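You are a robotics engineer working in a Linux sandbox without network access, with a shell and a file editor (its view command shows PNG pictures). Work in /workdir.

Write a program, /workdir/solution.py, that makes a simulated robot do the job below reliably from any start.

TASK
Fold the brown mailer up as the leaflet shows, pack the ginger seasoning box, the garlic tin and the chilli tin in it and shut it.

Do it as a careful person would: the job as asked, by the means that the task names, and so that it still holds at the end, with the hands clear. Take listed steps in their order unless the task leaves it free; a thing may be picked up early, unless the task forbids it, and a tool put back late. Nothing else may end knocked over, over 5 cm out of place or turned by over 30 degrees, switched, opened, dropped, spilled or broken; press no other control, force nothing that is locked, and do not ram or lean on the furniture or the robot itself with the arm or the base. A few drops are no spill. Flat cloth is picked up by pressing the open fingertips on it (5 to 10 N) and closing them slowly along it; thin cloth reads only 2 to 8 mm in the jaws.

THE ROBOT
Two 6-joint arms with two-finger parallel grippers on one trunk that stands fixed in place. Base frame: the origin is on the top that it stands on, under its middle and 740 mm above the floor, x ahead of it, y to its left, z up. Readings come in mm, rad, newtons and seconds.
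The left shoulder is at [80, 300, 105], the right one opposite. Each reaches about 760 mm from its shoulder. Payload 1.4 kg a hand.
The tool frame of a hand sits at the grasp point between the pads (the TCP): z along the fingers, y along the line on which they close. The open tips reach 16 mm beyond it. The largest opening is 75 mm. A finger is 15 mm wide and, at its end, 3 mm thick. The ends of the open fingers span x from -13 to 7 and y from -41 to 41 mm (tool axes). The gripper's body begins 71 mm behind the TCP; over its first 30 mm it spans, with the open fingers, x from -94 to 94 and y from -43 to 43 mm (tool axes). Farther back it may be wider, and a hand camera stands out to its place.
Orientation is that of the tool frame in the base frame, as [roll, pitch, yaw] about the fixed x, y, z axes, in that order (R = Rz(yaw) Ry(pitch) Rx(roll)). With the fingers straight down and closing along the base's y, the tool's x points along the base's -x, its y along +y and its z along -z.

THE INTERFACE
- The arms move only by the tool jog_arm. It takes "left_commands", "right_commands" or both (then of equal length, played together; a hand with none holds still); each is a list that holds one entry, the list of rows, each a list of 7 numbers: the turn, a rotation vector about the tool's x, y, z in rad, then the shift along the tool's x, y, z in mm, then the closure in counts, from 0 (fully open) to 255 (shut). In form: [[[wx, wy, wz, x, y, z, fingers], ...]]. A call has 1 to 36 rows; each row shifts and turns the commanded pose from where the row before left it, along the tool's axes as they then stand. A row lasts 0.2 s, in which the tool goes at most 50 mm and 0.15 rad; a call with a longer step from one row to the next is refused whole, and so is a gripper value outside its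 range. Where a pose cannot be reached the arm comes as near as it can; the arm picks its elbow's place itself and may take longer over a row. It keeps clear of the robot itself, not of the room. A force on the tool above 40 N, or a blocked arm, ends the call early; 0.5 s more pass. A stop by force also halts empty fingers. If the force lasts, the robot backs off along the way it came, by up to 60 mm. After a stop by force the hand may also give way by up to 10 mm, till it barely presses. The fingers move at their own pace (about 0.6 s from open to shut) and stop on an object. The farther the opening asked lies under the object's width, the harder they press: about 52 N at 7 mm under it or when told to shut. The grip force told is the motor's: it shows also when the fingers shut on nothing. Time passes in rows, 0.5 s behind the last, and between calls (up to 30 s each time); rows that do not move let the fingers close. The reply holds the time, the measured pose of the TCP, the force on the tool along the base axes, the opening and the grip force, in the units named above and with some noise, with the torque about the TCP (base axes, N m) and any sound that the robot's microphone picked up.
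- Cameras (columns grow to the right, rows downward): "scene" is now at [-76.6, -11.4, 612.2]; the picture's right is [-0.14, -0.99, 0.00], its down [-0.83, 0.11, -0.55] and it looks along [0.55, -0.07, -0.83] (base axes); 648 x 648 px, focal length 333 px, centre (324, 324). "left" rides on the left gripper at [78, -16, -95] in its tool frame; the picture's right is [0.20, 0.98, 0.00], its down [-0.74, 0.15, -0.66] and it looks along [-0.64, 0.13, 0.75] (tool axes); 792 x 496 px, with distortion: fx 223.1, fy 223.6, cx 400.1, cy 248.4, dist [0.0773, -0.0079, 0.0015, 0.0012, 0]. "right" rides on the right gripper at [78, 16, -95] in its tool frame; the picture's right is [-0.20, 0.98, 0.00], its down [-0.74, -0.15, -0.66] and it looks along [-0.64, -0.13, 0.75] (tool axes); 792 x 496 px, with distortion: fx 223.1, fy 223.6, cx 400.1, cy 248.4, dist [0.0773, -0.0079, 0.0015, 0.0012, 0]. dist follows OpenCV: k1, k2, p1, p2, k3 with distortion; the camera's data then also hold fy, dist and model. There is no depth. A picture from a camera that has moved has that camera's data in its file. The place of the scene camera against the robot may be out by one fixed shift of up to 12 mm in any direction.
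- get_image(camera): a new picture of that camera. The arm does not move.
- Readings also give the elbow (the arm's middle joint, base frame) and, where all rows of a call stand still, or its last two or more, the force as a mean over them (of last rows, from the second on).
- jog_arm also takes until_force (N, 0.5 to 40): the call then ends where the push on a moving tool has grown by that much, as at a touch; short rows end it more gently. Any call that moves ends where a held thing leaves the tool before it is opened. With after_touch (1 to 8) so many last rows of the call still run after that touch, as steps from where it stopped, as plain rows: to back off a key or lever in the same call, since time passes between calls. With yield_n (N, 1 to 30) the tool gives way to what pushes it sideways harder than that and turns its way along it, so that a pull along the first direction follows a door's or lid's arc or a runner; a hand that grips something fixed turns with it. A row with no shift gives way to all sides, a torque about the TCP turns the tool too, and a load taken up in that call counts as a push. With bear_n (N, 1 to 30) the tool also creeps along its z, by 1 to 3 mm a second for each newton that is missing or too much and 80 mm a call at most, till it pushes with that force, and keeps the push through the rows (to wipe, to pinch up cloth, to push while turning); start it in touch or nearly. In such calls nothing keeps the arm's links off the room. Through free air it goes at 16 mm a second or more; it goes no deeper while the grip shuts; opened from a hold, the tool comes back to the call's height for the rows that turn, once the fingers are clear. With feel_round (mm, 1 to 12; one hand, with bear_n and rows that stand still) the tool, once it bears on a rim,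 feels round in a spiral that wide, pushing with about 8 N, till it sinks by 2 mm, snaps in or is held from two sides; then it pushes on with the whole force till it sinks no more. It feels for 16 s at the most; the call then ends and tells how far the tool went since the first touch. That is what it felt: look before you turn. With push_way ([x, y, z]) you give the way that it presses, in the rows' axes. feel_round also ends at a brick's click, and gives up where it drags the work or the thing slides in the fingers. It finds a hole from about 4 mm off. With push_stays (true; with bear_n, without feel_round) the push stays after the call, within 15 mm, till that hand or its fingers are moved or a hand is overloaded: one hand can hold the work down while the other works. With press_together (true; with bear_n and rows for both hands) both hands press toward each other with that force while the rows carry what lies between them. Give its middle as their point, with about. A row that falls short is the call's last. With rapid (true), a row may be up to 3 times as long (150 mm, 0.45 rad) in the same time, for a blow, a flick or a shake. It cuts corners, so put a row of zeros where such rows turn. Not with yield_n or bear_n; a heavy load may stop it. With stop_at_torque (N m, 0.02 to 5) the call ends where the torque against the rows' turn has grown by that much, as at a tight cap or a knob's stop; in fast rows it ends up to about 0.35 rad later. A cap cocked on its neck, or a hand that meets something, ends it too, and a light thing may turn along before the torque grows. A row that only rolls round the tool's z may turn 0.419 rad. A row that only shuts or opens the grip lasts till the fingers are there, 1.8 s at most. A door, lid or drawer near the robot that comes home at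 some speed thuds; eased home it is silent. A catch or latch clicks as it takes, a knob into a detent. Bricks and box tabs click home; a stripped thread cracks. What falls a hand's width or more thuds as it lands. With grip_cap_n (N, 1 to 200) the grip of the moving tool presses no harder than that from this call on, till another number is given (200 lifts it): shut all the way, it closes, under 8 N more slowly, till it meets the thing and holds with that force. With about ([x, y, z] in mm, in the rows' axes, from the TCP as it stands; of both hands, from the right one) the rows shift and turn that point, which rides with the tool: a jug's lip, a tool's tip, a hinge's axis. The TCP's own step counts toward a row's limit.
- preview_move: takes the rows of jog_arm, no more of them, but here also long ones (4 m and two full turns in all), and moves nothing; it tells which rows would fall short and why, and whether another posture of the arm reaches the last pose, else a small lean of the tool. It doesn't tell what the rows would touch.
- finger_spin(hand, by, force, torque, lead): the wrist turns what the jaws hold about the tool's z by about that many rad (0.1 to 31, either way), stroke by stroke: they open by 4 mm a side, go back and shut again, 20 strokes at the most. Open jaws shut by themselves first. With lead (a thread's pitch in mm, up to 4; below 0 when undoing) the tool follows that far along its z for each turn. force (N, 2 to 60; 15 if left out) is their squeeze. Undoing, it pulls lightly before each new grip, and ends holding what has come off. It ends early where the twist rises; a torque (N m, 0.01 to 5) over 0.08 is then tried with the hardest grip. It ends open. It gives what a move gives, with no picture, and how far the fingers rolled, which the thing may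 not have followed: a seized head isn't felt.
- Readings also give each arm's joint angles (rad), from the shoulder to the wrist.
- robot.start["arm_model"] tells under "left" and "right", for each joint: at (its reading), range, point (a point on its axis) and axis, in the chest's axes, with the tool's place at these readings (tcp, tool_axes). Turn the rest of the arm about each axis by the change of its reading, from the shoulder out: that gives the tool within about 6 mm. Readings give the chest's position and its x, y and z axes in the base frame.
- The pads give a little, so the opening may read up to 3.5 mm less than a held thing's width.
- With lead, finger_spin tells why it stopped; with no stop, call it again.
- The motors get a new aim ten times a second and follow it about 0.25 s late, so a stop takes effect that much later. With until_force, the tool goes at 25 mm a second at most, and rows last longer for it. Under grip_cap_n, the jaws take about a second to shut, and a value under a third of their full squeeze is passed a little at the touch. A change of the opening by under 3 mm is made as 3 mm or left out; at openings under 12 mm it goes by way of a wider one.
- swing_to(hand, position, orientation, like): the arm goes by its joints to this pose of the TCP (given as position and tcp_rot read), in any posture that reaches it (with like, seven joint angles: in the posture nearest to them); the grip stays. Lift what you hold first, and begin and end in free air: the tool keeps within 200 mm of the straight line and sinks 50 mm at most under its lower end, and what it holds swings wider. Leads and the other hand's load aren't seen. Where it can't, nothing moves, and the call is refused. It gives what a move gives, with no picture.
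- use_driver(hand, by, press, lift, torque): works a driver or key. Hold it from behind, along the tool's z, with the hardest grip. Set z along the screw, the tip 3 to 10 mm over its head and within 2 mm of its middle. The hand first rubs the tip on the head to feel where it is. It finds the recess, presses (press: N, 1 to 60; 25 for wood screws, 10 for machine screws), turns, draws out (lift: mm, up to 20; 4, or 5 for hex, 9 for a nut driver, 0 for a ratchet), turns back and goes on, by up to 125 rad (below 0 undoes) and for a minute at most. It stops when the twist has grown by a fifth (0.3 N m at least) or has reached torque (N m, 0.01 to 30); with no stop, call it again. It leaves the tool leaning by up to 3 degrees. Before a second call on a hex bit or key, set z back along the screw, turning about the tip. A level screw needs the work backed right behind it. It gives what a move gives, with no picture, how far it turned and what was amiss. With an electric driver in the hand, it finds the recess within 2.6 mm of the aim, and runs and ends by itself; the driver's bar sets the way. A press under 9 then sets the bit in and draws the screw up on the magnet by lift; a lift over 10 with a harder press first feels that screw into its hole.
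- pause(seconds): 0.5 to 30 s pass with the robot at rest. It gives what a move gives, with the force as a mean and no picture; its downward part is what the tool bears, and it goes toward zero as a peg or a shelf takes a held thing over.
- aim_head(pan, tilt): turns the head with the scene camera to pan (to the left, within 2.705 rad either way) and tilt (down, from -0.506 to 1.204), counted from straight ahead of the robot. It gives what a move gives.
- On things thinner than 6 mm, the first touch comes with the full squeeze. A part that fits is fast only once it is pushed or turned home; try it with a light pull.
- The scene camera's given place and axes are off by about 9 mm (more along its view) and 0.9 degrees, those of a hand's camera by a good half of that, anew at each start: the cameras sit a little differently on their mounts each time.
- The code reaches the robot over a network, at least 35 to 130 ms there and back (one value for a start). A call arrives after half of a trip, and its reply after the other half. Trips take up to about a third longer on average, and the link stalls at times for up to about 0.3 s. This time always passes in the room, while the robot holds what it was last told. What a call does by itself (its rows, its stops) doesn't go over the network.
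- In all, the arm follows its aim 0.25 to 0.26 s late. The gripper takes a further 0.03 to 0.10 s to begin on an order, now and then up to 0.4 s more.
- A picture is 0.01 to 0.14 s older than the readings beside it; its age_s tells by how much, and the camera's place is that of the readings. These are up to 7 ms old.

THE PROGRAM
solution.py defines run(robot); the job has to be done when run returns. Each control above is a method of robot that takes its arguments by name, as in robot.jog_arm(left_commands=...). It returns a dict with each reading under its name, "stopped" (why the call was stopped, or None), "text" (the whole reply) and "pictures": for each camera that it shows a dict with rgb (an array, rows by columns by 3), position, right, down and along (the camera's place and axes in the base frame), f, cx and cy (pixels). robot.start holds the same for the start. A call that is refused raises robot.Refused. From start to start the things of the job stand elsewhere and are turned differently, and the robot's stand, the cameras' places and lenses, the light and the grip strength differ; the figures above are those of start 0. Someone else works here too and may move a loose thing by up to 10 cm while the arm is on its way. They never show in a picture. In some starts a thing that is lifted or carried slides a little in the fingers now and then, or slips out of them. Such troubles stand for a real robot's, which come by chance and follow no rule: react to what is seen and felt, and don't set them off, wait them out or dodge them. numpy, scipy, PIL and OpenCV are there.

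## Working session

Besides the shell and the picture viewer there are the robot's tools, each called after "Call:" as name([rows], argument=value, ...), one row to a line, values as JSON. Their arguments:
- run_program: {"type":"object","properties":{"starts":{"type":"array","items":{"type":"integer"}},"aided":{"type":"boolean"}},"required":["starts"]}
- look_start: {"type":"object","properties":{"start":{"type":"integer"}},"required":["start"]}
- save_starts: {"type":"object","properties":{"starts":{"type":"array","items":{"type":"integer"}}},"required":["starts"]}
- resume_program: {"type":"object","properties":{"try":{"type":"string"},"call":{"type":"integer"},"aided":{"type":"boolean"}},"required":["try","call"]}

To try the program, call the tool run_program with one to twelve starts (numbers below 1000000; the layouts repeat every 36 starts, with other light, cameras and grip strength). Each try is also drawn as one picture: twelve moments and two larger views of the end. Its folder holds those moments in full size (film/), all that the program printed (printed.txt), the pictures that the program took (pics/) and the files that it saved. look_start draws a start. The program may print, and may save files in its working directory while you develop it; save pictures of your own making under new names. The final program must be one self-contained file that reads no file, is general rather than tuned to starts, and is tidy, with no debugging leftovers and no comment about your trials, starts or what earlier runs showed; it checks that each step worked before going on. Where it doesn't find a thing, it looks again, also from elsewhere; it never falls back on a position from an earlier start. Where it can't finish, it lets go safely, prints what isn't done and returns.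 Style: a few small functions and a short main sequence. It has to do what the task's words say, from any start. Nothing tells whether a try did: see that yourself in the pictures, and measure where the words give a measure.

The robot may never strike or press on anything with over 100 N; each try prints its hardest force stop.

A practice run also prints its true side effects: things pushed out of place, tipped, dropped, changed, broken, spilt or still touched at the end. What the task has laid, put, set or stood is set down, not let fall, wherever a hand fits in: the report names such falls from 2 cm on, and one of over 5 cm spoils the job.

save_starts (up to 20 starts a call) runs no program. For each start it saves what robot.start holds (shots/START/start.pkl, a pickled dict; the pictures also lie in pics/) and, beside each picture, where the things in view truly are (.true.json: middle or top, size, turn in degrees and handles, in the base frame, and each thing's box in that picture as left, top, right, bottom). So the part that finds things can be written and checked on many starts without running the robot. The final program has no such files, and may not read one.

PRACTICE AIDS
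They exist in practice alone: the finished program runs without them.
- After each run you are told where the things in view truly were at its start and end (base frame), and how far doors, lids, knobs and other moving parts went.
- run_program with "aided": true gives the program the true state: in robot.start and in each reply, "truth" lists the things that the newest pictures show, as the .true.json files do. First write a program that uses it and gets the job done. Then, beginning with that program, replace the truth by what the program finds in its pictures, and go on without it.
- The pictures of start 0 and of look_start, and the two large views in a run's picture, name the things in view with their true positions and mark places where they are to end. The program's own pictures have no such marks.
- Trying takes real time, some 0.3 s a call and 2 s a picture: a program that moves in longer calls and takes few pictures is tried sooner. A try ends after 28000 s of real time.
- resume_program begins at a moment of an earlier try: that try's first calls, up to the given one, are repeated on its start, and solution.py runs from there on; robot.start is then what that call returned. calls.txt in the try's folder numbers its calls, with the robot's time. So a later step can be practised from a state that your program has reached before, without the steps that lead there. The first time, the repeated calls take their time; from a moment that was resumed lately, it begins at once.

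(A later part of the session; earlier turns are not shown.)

```bash
cd /workdir && ls src runs | tail -70 && cat solution.py
```

```text
006_start0
006_start21
007_start21
008_start21
008_start57
008_start93
009_start23
009_start59
010_start131
010_start23
010_start59
010_start95
011_start21
011_start57
012_start21
012_start57
013_start0
013_start21
013_start23
013_start59
014_start19
014_start20
014_start21
015_start0
015_start19
015_start20
016_start128
016_start20
016_start56
016_start92
017_start20
017_start23
018_start20
018_start23
019_start20
020_start20
021_start20
022_start20
023_start20
023_start21
023_start56
023_start57
024_start20
025_start20
026_start20
027_start20
028_start20
029_start20
030_start20
031_start20
032_start20
033_start20
034_start20
035_start20
036_start20
037_start20
038_start20
039_start20
040_start20

src:
a_geometry.py
b_arm.py
c_box.py
d_view.py
e_rig.py
f_skills.py
old_fold_front.txt
old_hold_ears.txt
z_dev.py
import sys; sys.path.insert(0,'/workdir')
from spy import *
@guarded
def run(robot):
    rig=resume(robot,f'/workdir/runs/039_start20/mark_rolled.pkl'); box=rig.box
    for a in rig.arms.values(): a.forget_aim()
    sync(rig,box)
    hand='right'; s, arm = -SIDE[hand], rig.arms[hand]; out = outward(box, hand); rig.tag='x'
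    R=lean(box.way(-1,0,0),20,box.way(1,0,0))
    def top(f,up=0,u=0):
        P=box.at(u,94,68); return arm.pressing(tip_at(P+corner(R)+up*Z,R,SHUT),-f*Z,P)
    tilt_front(rig,'left',box,89)
    rig.swing({hand:top(0,50)},130); rig.reach(hand,[top(0,5)],1.5)
    for f in (4,10,18,26): rig.move({hand:[top(f)]},4,hold=2)
    rig.view('right'); rig.move({hand:[top(0,50)]}); stand_by(rig,box,hand); sync(rig,box); rig.say('pressed')
    cl=lambda h,o,v=95: tip_at(box.at(0,v,h)+corner(R),R,o)
    rig.swing({hand:cl(110,36)},130); rig.move({hand:[cl(12,36)]},15); rig.move({hand:[cl(12,SHUT)]},5,hold=5); rig.view('scene'); rig.say('squeezed')
    rig.move({hand:[cl(12,36),cl(110,36)]},15); stand_by(rig,box,hand); sync(rig,box); rig.say('free')
    rig.swing({hand:top(0,50)},130); rig.reach(hand,[top(0,5)],1.5)
    for f in (10,26): rig.move({hand:[top(f)]},4,hold=2)
    rig.move({hand:[top(0,50)]}); stand_by(rig,box,hand); sync(rig,box); rig.say('pressed')
    release_front(rig,'left',box); stand_by(rig,box,'left'); sync(rig,box); rig.mark('end')
```

```bash
cd /workdir && cat src/a_geometry.py src/b_arm.py src/c_box.py src/d_view.py
```

```text
"""Folds a roll-end mailer from its flat blank, packs three goods in it and shuts it."""
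import cv2
import numpy as np
from scipy.ndimage import map_coordinates
from scipy.spatial.transform import Rotation

# ---------------------------------------------------------------- geometry

X, Y, Z = np.eye(3)
HANDS = ('left', 'right')
SIDE = {'left': 1, 'right': -1}
OTHER = {'left': 'right', 'right': 'left'}


class Failed(Exception):
    """A step did not work and the job cannot go on."""


def vec(*a):
    return np.array(a, float)


def unit(v):
    return v / (np.linalg.norm(v, axis=-1, keepdims=True) + 1e-12)


def rot(v):
    return cv2.Rodrigues(np.asarray(v, float))[0]


def turn(axis, degrees):
    return rot(axis * np.radians(degrees))


def log(R):
    return Rotation.from_matrix(R).as_rotvec()


def heading(degrees):
    return turn(Z, degrees)[:, 0]


def frame(z, x):
    """Tool axes with the fingers along z and the camera side toward x."""
    z = unit(z)
    y = unit(np.cross(z, x))
    return np.column_stack([np.cross(y, z), y, z])


def solve(residuals, x, scales, robust=slice(None)):
    """Gauss-Newton steps; residuals beyond the scale of a step count for little."""
    for scale in scales:
        r = residuals(x)
        J = np.stack([(residuals(x + d * 1e-3) - r) / 1e-3 for d in np.eye(len(x))], 1)
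        w = np.ones(len(r))
        w[robust] = 1 / (1 + (r[robust] / scale) ** 2)
        x = x - np.linalg.solve(J.T @ (J * w[:, None]), J.T @ (w * r))
    return x


# ---------------------------------------------------------------- the arms

Q_LOW = vec(-2.58, -1.535, 0.035, -1.535, 0.035, -2.059)
Q_HIGH = vec(3.01, 2.059, 3.054, 1.535, 3.106, 2.059)
WRIST = vec(-44, 0, -166.3)
UPPER, FORE, FORE_BEND, LINK = 264.0, np.hypot(245, 60), np.arctan2(60, 245), 74.0
FRICTION = np.radians([0.12, 0.2, 0.15, 0.45, 0.55, 0.55])
STIFFNESS = vec(250, 330, 330, 16, 15, 9) * 1000
SAG = 0.2
# Expected size of an arm's errors: joint zeros (deg), tool place at the start (mm), camera mount (mm, deg).
ARM_ERROR = vec(0.8, 0.8, 0.8, 4, 4, 4, 2.5, 2.5, 2.5, 4, 4, 4, 0.6, 0.6, 0.6)


def base_of(hand):
    return vec(60, 300 * SIDE[hand], 105)


def ik(hand, p, R):
    """Joint angles for a tool pose, and the least room to a limit (rad; below 0: out of reach)."""
    w = p + R @ WRIST - base_of(hand)
    yaw = np.arctan2(w[1], w[0])
    out, across = vec(np.cos(yaw), np.sin(yaw), 0), vec(-np.sin(yaw), np.cos(yaw), 0)
    z = R[:, 2]
    pitch = np.arctan2(-z[2], z @ out)
    link = out * np.cos(pitch) - Z * np.sin(pitch)
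    a, b = (w - LINK * link) @ out - 20, (w - LINK * link)[2]
    r = np.hypot(a, b)
    bend = np.arccos(np.clip((r * r - UPPER ** 2 - FORE ** 2) / (2 * UPPER * FORE), -1, 1))
    q2 = np.arctan2(a, b) - np.arctan2(FORE * np.sin(bend), UPPER + FORE * np.cos(bend))
    q3 = bend + FORE_BEND
    q4 = (pitch - q2 - q3 + 1.5 * np.pi) % (2 * np.pi) - np.pi
    x0 = np.cross(across, link)
    roll = np.arctan2(R[:, 0] @ np.cross(z, x0), R[:, 0] @ x0)
    s = -SIDE[hand]
    q = vec(s * yaw, q2, q3, q4, np.pi / 2 - s * np.arcsin(np.clip(z @ across, -1, 1)), s * roll)
    return q, min((q - Q_LOW).min(), (Q_HIGH - q).min(), (UPPER + FORE - 8 - r) / 50)


def fk(hand, q):
    """Tool pose for joint angles, and the places of shoulder, elbow and the two wrist joints."""
    s = -SIDE[hand]
    R = rot(Z * s * q[0])
    shoulder = base_of(hand) + R @ X * 20
    R = R @ rot(Y * q[1])
    elbow = shoulder + R @ Z * UPPER
    R = R @ rot(Y * (q[2] - np.pi / 2))
    pitch = elbow + R @ vec(245, 0, 60)
    R = R @ rot(Y * q[3])
    wrist = pitch + R @ X * LINK
    R = R @ rot(-Z * s * (q[4] - np.pi / 2)) @ rot(X * s * q[5]) @ rot(Y * np.pi / 2)
    return wrist - R @ WRIST, R, (shoulder, elbow, pitch, wrist)


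class Arm:
    """One arm: its readings, what it was last told, and how its true pose differs from the readings."""

    def __init__(self, hand, start):
        self.hand = hand
        self.read(start)
        self.first = self.q
        self.set_error(np.zeros(15))
        self.forget_aim()
        self.opening = 75.0 if self.gap > 73 else self.gap
        picture = start['pictures'][hand]
        p, R = self.told
        self.mount = (R.T @ (vec(*picture['position']) - p),
                      np.array([picture[k] for k in ('right', 'down', 'along')]) @ R)

    def read(self, reply):
        self.gap = reply[self.hand + '_finger_gap']
        self.force = vec(*reply[self.hand + '_wrist_force'])
        self.reading = (vec(*reply[self.hand + '_position']),
                        Rotation.from_euler('xyz', reply[self.hand + '_tcp_rot']).as_matrix())
        self.q = ik(self.hand, *self.reading)[0]

    def set_error(self, error):
        self.error = error
        self.zero = np.radians(error[:6])
        self.shift = (fk(self.hand, self.first)[0] - fk(self.hand, self.first + self.zero)[0]
                      + error[6:9] - 2.5 * Z)

    def forget_aim(self):
        self.told, self.aim = self.reading, self.q
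        self.lead, self.trim = np.zeros(6), np.zeros(6)

    def pose(self, q=None):
        p, R, _ = fk(self.hand, (self.q if q is None else q) + self.zero)
        return p + self.shift, R

    @property
    def goal(self):
        return (*self.pose(self.aim), self.opening)

    def joints(self, p, R):
        q, room = ik(self.hand, p - self.shift, R)
        q = q - self.zero
        return q, min((q - Q_LOW).min(), (Q_HIGH - q).min(), room + 0.1)

    def pressing(self, goal, force, point):
        """What to ask of the soft joints so that the hand stays at a goal while it pushes at a point."""
        p, R, opening = goal
        q, lever = self.joints(p, R)[0], R.T @ (point - p)
        moved = np.array([a + A @ lever for a, A in map(self.pose, q + 1e-4 * np.eye(6))])
        p, R = self.pose(q + (moved - point) @ force * 1e4 / STIFFNESS)
        return p + SAG * force[2] * Z, R, opening

    def camera_in_tool(self):
        return self.mount[0] + self.error[9:12], self.mount[1] @ rot(np.radians(self.error[12:]))

    def camera(self, q=None):
        """Place of the hand camera and its axes (rows: right, down, along)."""
        (p, R), (place, axes) = self.pose(q), self.camera_in_tool()
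        return p + R @ place, axes @ R.T

    def row(self, q, opening):
        """The jog row to the joint angles q, led by the friction of each joint."""
        self.lead = np.clip(self.lead + 4 * (q - self.aim), -FRICTION, FRICTION)
        (p0, R0), (p, R, _) = self.told, fk(self.hand, q + self.lead + self.trim)
        spin, shift = log(R0.T @ R), R0.T @ (p - p0)
        step = np.r_[spin, shift] / max(1, np.linalg.norm(spin) / 0.148, np.linalg.norm(shift) / 49)
        self.told, self.aim, self.opening = (p0 + R0 @ step[3:], R0 @ rot(step[:3])), q, opening
        return [*map(float, step), int(round(np.clip(255 * (1 - opening / 75), 0, 255)))]

    def balls(self):
        """Spheres (middle, radius) that hold the arm down to the gripper's body."""
        shoulder, elbow, pitch, wrist = fk(self.hand, self.q)[2]
        p, R = self.pose()
        chain = [shoulder * vec(1, 1, 0), shoulder, elbow, pitch, wrist, p + R @ vec(-44, 0, -75)]
        return [(a + (b - a) * s, 48) for a, b in zip(chain, chain[1:]) for s in np.linspace(0, 1, 9)]


# ---------------------------------------------------------------- the mailer
# Flat coordinates in mm: u toward the front wall, v along it, origin in the middle of the base.

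CARD = 3.0


def mirrored(half):
    return half + [(u, -v) for u, v in half[::-1]]


def make_panels():
    """Each panel as (parent, point on its crease, way from the crease to its free edge, outline)."""
    panels = {
        'base': (None, (0, 0), (1, 0), mirrored([(56.5, 98.3), (-56.5, 98.3)])),
        'front': ('base', (56.5, 0), (1, 0),
                  mirrored([(110, 3), (113, 8), (120, 10), (120, 96.3), (56.5, 96.3)])),
        'back': ('base', (-56.5, 0), (-1, 0), mirrored([(-56.5, 96.3), (-119.5, 96.3)])),
        'lid': ('back', (-119.5, 0), (-1, 0), mirrored([(-119.5, 87.4), (-230, 87.4)])),
        'tuck': ('lid', (-230, 0), (-1, 0), mirrored([(-230, 82.7), (-264, 82.7), (-280, 78), (-287, 63)])),
    }
    ear = [(59.6, 95), (118, 95), (116.3, 123), (102, 148.2), (62.5, 148.2), (59.6, 146)]
    wing = [(-122.7, 87.4), (-128.5, 106), (-136, 116), (-152.4, 130.8), (-170, 141.7), (-204.6, 141.7),
            (-224, 87.4)]
    edge = [(51, 230.4), (41.7, 230.4), (39.7, 233.1), (19.9, 233.1), (17.9, 230.4)]
    for s, name in ((1, '+'), (-1, '-')):
        parts = {
            'front ear': ('front', 95, ear),
            'back ear': ('back', 95, [(-u, v) for u, v in ear]),
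            'outer': ('base', 98.3, [(58.1, 98.3), (58.1, 161.3), (-58.1, 161.3), (-58.1, 98.3)]),
            'top': ('outer' + name, 161.3, [(54.2, 161.3), (54.2, 168.2), (-54.2, 168.2), (-54.2, 161.3)]),
            'inner': ('top' + name, 168.2,
                      [(54.2, 168.2)] + edge + [(-u, v) for u, v in edge[::-1]] + [(-54.2, 168.2)]),
            'wing': ('lid', 87.4, wing)}
        for part, (parent, crease, outline) in parts.items():
            panels[part + name] = (parent, (0, s * crease), (0, s), [(u, s * v) for u, v in outline])
    return {name: (parent, vec(*point, CARD / 2), vec(*way, 0), np.array(outline, float))
            for name, (parent, point, way, outline) in panels.items()}


PANELS = make_panels()
NAMES = list(PANELS)
SLOTS = [np.array([(u - 11.8, v - 2.6), (u + 11.8, v - 2.6), (u + 11.8, v + 2.6), (u - 11.8, v + 2.6)])
         for u in (-29.9, 29.9) for v in (-92.4, 92.4)]


def panel_map():
    """The index of the panel at each mm of the flat blank, from (-300, -250) on; -1 where there is none."""
    labels = np.full((450, 500), -1, np.int32)
    for label, outline in [*enumerate(p[3] for p in PANELS.values()), *((-1, slot) for slot in SLOTS)]:
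        cv2.fillPoly(labels, [np.int32((outline[:, ::-1] + (250, 300)) * 16)], label, shift=4)
    return labels


def edge_points():
    """Points along all edges: place, tangent, outward normal, panel, and whether the edge is a crease."""
    rows = []
    for index, outline, hole in [*((i, p[3], 1) for i, p in enumerate(PANELS.values())),
                                 *((0, slot, -1) for slot in SLOTS)]:
        _, point, way, _ = PANELS[NAMES[index]]
        ahead = np.roll(outline, -1, 0)
        sense = hole * np.sign(np.sum(outline[:, 0] * ahead[:, 1] - outline[:, 1] * ahead[:, 0]))
        for a, b in zip(outline, ahead):
            length = np.linalg.norm(b - a)
            t = (b - a) / max(length, 1e-6)
            n = sense * vec(t[1], -t[0])
            count = int(length / (5 if hole > 0 else 3))
            for s in (np.arange(count) + 0.5) / max(count, 1):
                p = a + (b - a) * s
                crease = index > 0 and abs((p - point[:2]) @ way[:2]) < 0.1
                child = hole > 0 and any(parent == NAMES[index] and abs((p - q[:2]) @ w[:2]) < 2
                                         for parent, q, w, _ in PANELS.values())
                if not child:
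                    rows.append([*p, CARD / 2, *t, 0, *n, 0, index, crease])
    rows = np.array(rows)
    return rows[:, :3], rows[:, 3:6], rows[:, 6:9], rows[:, 9].astype(int), rows[:, 10] > 0


LABELS = panel_map()
EDGE_PLACE, EDGE_TANGENT, EDGE_NORMAL, EDGE_PANEL, EDGE_CREASE = edge_points()


class Box:
    """The mailer's state: x, y, heading of its front and the angle of each crease (mm, degrees)."""

    def __init__(self, x, y, front):
        self.state = np.r_[x, y, front, np.zeros(len(NAMES) - 1)]

    def __getitem__(self, name):
        return self.state[2 + NAMES.index(name)]

    def __setitem__(self, name, angle):
        self.state[2 + NAMES.index(name)] = angle

    @property
    def middle(self):
        return vec(*self.state[:2], 0)

    def bent(self, angles):
        """A copy with some creases at other angles."""
        other = Box(0, 0, 0)
        other.state = self.state.copy()
        for name, angle in angles.items():
            other[name] = angle
        return other

    def at(self, u, v, z, panel='base'):
        """Where a point of the flat blank now is; z is 0 on a panel's outer face."""
        R, t = (part[NAMES.index(panel)] for part in panel_poses(self.state))
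        return t + R @ vec(u, v, z)

    def way(self, u, v, z, panel='base'):
        return unit(self.at(u, v, z, panel) - self.at(0, 0, 0, panel))


def panel_poses(state):
    """Rotation and shift of each panel from flat coordinates into the base frame."""
    Rs, ts = [turn(Z, state[2])], [vec(*state[:2], 0)]
    for (parent, point, way, _), angle in zip(list(PANELS.values())[1:], state[3:]):
        i, R = NAMES.index(parent), turn(vec(way[1], -way[0], 0), angle)
        Rs.append(Rs[i] @ R)
        ts.append(ts[i] + Rs[i] @ (point - R @ point))
    return np.array(Rs), np.array(ts)


def card_along(poses, origin, points, skip):
    """For rays from origin through points, the share of the way at which they first meet card."""
    Rs, ts = poses
    o = np.einsum('pji,pj->pi', Rs, origin - ts)
    d = np.einsum('pji,nj->npi', Rs, points - origin)
    s = (CARD / 2 - o[:, 2]) / np.where(abs(d[..., 2]) < 1e-9, 1e-9, d[..., 2])
    cell = np.clip(o[:, :2] + d[..., :2] * s[..., None] + (300.5, 250.5), 0, (449, 499)).astype(int)
    index = np.arange(len(Rs))
    hit = (LABELS[cell[..., 0], cell[..., 1]] == index) & (s > 0) & (index != skip[:, None])
    return np.where(hit, s, np.inf).min(1)


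# ---------------------------------------------------------------- seeing

FINGER = np.array([(8, -1, 18), (8, 5, 18), (-15, -1, 10), (9, 1, -70), (9, 28, -70), (9, 27, -50),
                   (-70, 1, -55), (-70, 27, -55)], float)
BODY = np.array([(x, y, z) for x in (-90, 8) for y in (-50, 50) for z in (-110, -60)], float)
MAST = [(vec(-z / 4, 0, z), 55 if z < 40 else 30) for z in range(0, 400, 25)]


class View:
    """A picture with its camera's pose, and a mask of what the robot itself hides in it."""

    def __init__(self, picture, place, axes, arms=()):
        self.rgb, self.place, self.axes = picture['rgb'], place, axes
        self.f = vec(picture['f'], picture.get('fy', picture['f']))
        self.centre = vec(picture['cx'], picture['cy'])
        self.lens = picture.get('dist', np.zeros(5))
        smooth = cv2.GaussianBlur(self.rgb.astype(np.float32), (0, 0), 0.7)
        self.light = np.log(smooth.sum(2) + 30)
        brown = smooth[..., 0] - smooth[..., 2]
        self.brown = brown / max(np.percentile(brown, 95), 25)
        self.hidden = np.zeros(self.rgb.shape[:2], np.uint8)
        self.hide(MAST + [ball for arm in arms for ball in arm.balls()], arms)

    def project(self, points, place=None, axes=None):
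        local = (points - (self.place if place is None else place)) @ (self.axes if axes is None else axes).T
        x, y = (local[..., i] / np.maximum(local[..., 2], 1e-3) for i in (0, 1))
        k1, k2, p1, p2, _ = self.lens
        r2 = np.minimum(x * x + y * y, 5.0)
        k = 1 + k1 * r2 + k2 * r2 * r2
        return np.stack([x * k + 2 * p1 * x * y + p2 * (r2 + 2 * x * x),
                         y * k + p1 * (r2 + 2 * y * y) + 2 * p2 * x * y], -1).clip(-9, 9) * self.f + self.centre

    def hide(self, balls, arms):
        shapes = [middle + radius * unit(np.array([(x, y, z) for x in (-1, 0, 1) for y in (-1, 0, 1)
                                                   for z in (-1, 0, 1)], float))
                  for middle, radius in balls if np.linalg.norm(middle - self.place) > 150]
        for arm in arms:
            p, R = arm.pose()
            shapes += [p + part @ R.T for part in
                       (BODY, *((FINGER + Y * arm.gap / 2) * (1, s, 1) for s in (1, -1)))]
        for corners in shapes:
            if ((corners - self.place) @ self.axes[2]).min() > 5:
                cv2.fillConvexPoly(self.hidden, cv2.convexHull(np.int32(self.project(corners))), 1)
        self.hidden = cv2.dilate(self.hidden, np.ones((7, 7)))

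    def shows(self, points, pixels):
        inside = ((pixels > 3) & (pixels < vec(*self.hidden.shape[::-1]) - 4)).all(-1)
        return (inside & ((points - self.place) @ self.axes[2] > 20)
                & (self.sample(self.hidden, pixels, 0) == 0))

    @staticmethod
    def sample(image, pixels, order=1):
        return map_coordinates(image, [pixels[..., 1], pixels[..., 0]], order=order, mode='nearest')


def outline(view, state, chosen=slice(None)):
    """The box's visible edges in a view: panel, flat place, pixel, outward normal, and card behind or not."""
    poses = Rs, ts = panel_poses(state)
    panel, crease = EDGE_PANEL[chosen], EDGE_CREASE[chosen]
    R = Rs[panel]
    place, tangent, normal = (np.einsum('nij,nj->ni', R, a[chosen])
                              for a in (EDGE_PLACE, EDGE_TANGENT, EDGE_NORMAL))
    place += ts[panel]
    sight = unit(view.place - place)
    facing, side = (sight * R[:, :, 2]).sum(1), (sight * normal).sum(1)
    flat = EDGE_PLACE[chosen] - Z * (CARD / 2 * np.sign(facing * side))[:, None]
    edge = np.einsum('nij,nj->ni', R, flat) + ts[panel]
    across = unit(np.cross(tangent, sight))
    across *= np.sign((across * normal).sum(1, keepdims=True) + 1e-9)
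    pixel = view.project(edge)
    along = unit(view.project(edge + 0.5 * tangent) - pixel)[:, ::-1] * (1, -1)
    along *= np.sign(((view.project(edge + 0.5 * across) - pixel) * along).sum(1, keepdims=True) + 1e-9)
    distance = np.linalg.norm(view.place - place, axis=1)
    beyond = card_along(poses, view.place, edge + 2.5 * across, panel)
    seen = (view.shows(edge, pixel) & ((card_along(poses, view.place, edge - across, panel) - 1) * distance > -4)
            & (abs(beyond - 1) * distance > 6) & (abs((tangent * sight).sum(1)) < 0.95)
            & (~crease | (state[2 + panel] > 30)))
    return panel[seen], flat[seen], pixel[seen], along[seen], np.isfinite(beyond)[seen]


def edge_strength(view, pixel, normal, on_card, reach):
    """How much the picture looks like an edge of the card at each step along the normals."""
    steps = np.arange(-reach - 1, reach + 1.01, 0.5)
    at = pixel[:, None] + steps[:, None] * normal[:, None]
    brown, light = view.sample(view.brown, at), view.sample(view.light, at)
    strength = np.where(on_card[:, None], 2 * abs(light[:, :-4] - light[:, 4:]), brown[:, :-4] - brown[:, 4:])
    return steps[2:-2], strength * (view.sample(view.hidden, at[:, 2:-2], 0) == 0)


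def match_edges(view, state, reach):
    """Visible edge points with the pixel at which the picture shows them, and how many were looked for."""
    panel, flat, pixel, normal, on_card = outline(view, state)
    steps, strength = edge_strength(view, pixel, normal, on_card, reach)
    best = np.clip((strength * np.exp(-0.8 * (steps / reach) ** 2)).argmax(1), 1, len(steps) - 2)
    a, b, c = (strength[np.arange(len(best)), best + k] for k in (-1, 0, 1))
    offset = steps[best] + 0.5 * np.clip(0.5 * (a - c) / (a - 2 * b + c - 1e-6), -1, 1)
    found = b > 0.12
    return panel[found], flat[found], (pixel + offset[:, None] * normal)[found], normal[found], len(found)


def fit(views, state, spread, camera_spread, reaches):
    """Fits the box's state and each camera's pose to the edges in the views.

    The spreads tell how far each may be off. Gives the state and the share of edge points that match."""
    free = np.flatnonzero(spread)
    poses = [(view.place, view.axes) for view in views]
    scale = np.r_[spread[free], np.tile(np.repeat(camera_spread, 3), len(views))]
    x, start = np.zeros(len(scale)), state.copy()

    def unpack(x):
        now = start.copy()
        now[free] += x[:len(free)]
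        return now, [(place + d[:3], axes @ rot(np.radians(d[3:])))
                     for (place, axes), d in zip(poses, x[len(free):].reshape(-1, 6))]

    def residuals(x):
        now, cameras = unpack(x)
        Rs, ts = panel_poses(now)
        return np.concatenate([x / scale] + [
            0.5 * ((view.project(np.einsum('nij,nj->ni', Rs[panel], flat) + ts[panel], *camera) - pixel)
                   * normal).sum(1)
            for view, camera, (panel, flat, pixel, normal, _) in zip(views, cameras, matches)])

    for reach in reaches:
        matches = [match_edges(view, state, reach) for view in views]
        x = solve(residuals, x, (reach / 4, max(reach / 12, 0.3)), slice(len(x), None))
        state, cameras = unpack(x)
        for view, camera in zip(views, cameras):
            view.place, view.axes = camera
    good = np.sum(abs(residuals(x)[len(x):]) < 0.6)
    return state, good / max(sum(m[4] for m in matches), 1), good


def table_map(view, height, step=5.0):
    """The picture laid on a level plane: the points, their colours and whether each is in sight."""
    x, y = np.meshgrid(np.arange(-200, 620, step), np.arange(-700, 760, step), indexing='ij')
    points = np.dstack([x, y, 0 * x + height])
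    pixels = view.project(points)
    colours = cv2.remap(view.rgb, *np.float32(pixels).transpose(2, 0, 1), cv2.INTER_LINEAR)
    return points, np.float32(colours), view.shows(points, pixels)


def warmth(colours):
    return (colours[..., 0] - colours[..., 2]) / (colours.sum(-1) + 20)


def best_placing(evidence, points, shape, headings):
    """Lays a shape (a square mask about its origin) over a map: best score, place and heading."""
    found, middle = [], (len(shape) - 1) / 2
    for degrees in headings:
        turned = cv2.warpAffine(shape, cv2.getRotationMatrix2D((middle, middle), degrees, 1), shape.shape)
        ring = cv2.dilate(turned, np.ones((9, 9))) - turned
        kernel = turned / turned.sum() - ring / ring.sum()
        score = cv2.filter2D(evidence, -1, kernel, borderType=cv2.BORDER_CONSTANT)
        found.append((score.max(), *points.reshape(-1, 3)[score.argmax(), :2], degrees))
    return max(found)


def find_blank(view):
    """The flat blank in a picture of the scene camera, or None."""
    points, colours, seen = table_map(view, CARD)
    warm = warmth(colours)
    warm -= np.median(warm[seen & (abs(points[..., 0] - 150) < 150)].clip(max=np.percentile(warm[seen], 40)))
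    shape = np.float32(np.pad(LABELS >= 0, ((25, 176), (75, 76)))[::5, ::5])
    evidence = np.float32((np.clip(warm / 0.15, 0, 1) - 0.5) * seen)
    _, *placing = best_placing(evidence, points, shape, range(-180, 180, 4))
    box = Box(*placing)
    box.state, share, _ = fit([view], box.state, np.r_[60, 60, 20, np.zeros(16)], (9, 0.9), (10, 6, 4, 3))
    return box if share > 0.6 else None


def find_table_edge(view):
    """The x of the table's front edge, where its grey gives way to the warmer floor."""
    points, colours, seen = table_map(view, 0, 2.0)
    warm = np.where(seen & (abs(points[..., 1] + 30) < 420), warmth(colours), np.nan)
    rows = np.flatnonzero(abs(points[:, 0, 0] - 400) < 130)
    steps = [np.nanmedian(warm[i + 1:i + 6].mean(0) - warm[i - 5:i].mean(0)) for i in rows]
    return points[rows[np.nanargmax(steps)], 0, 0]
```

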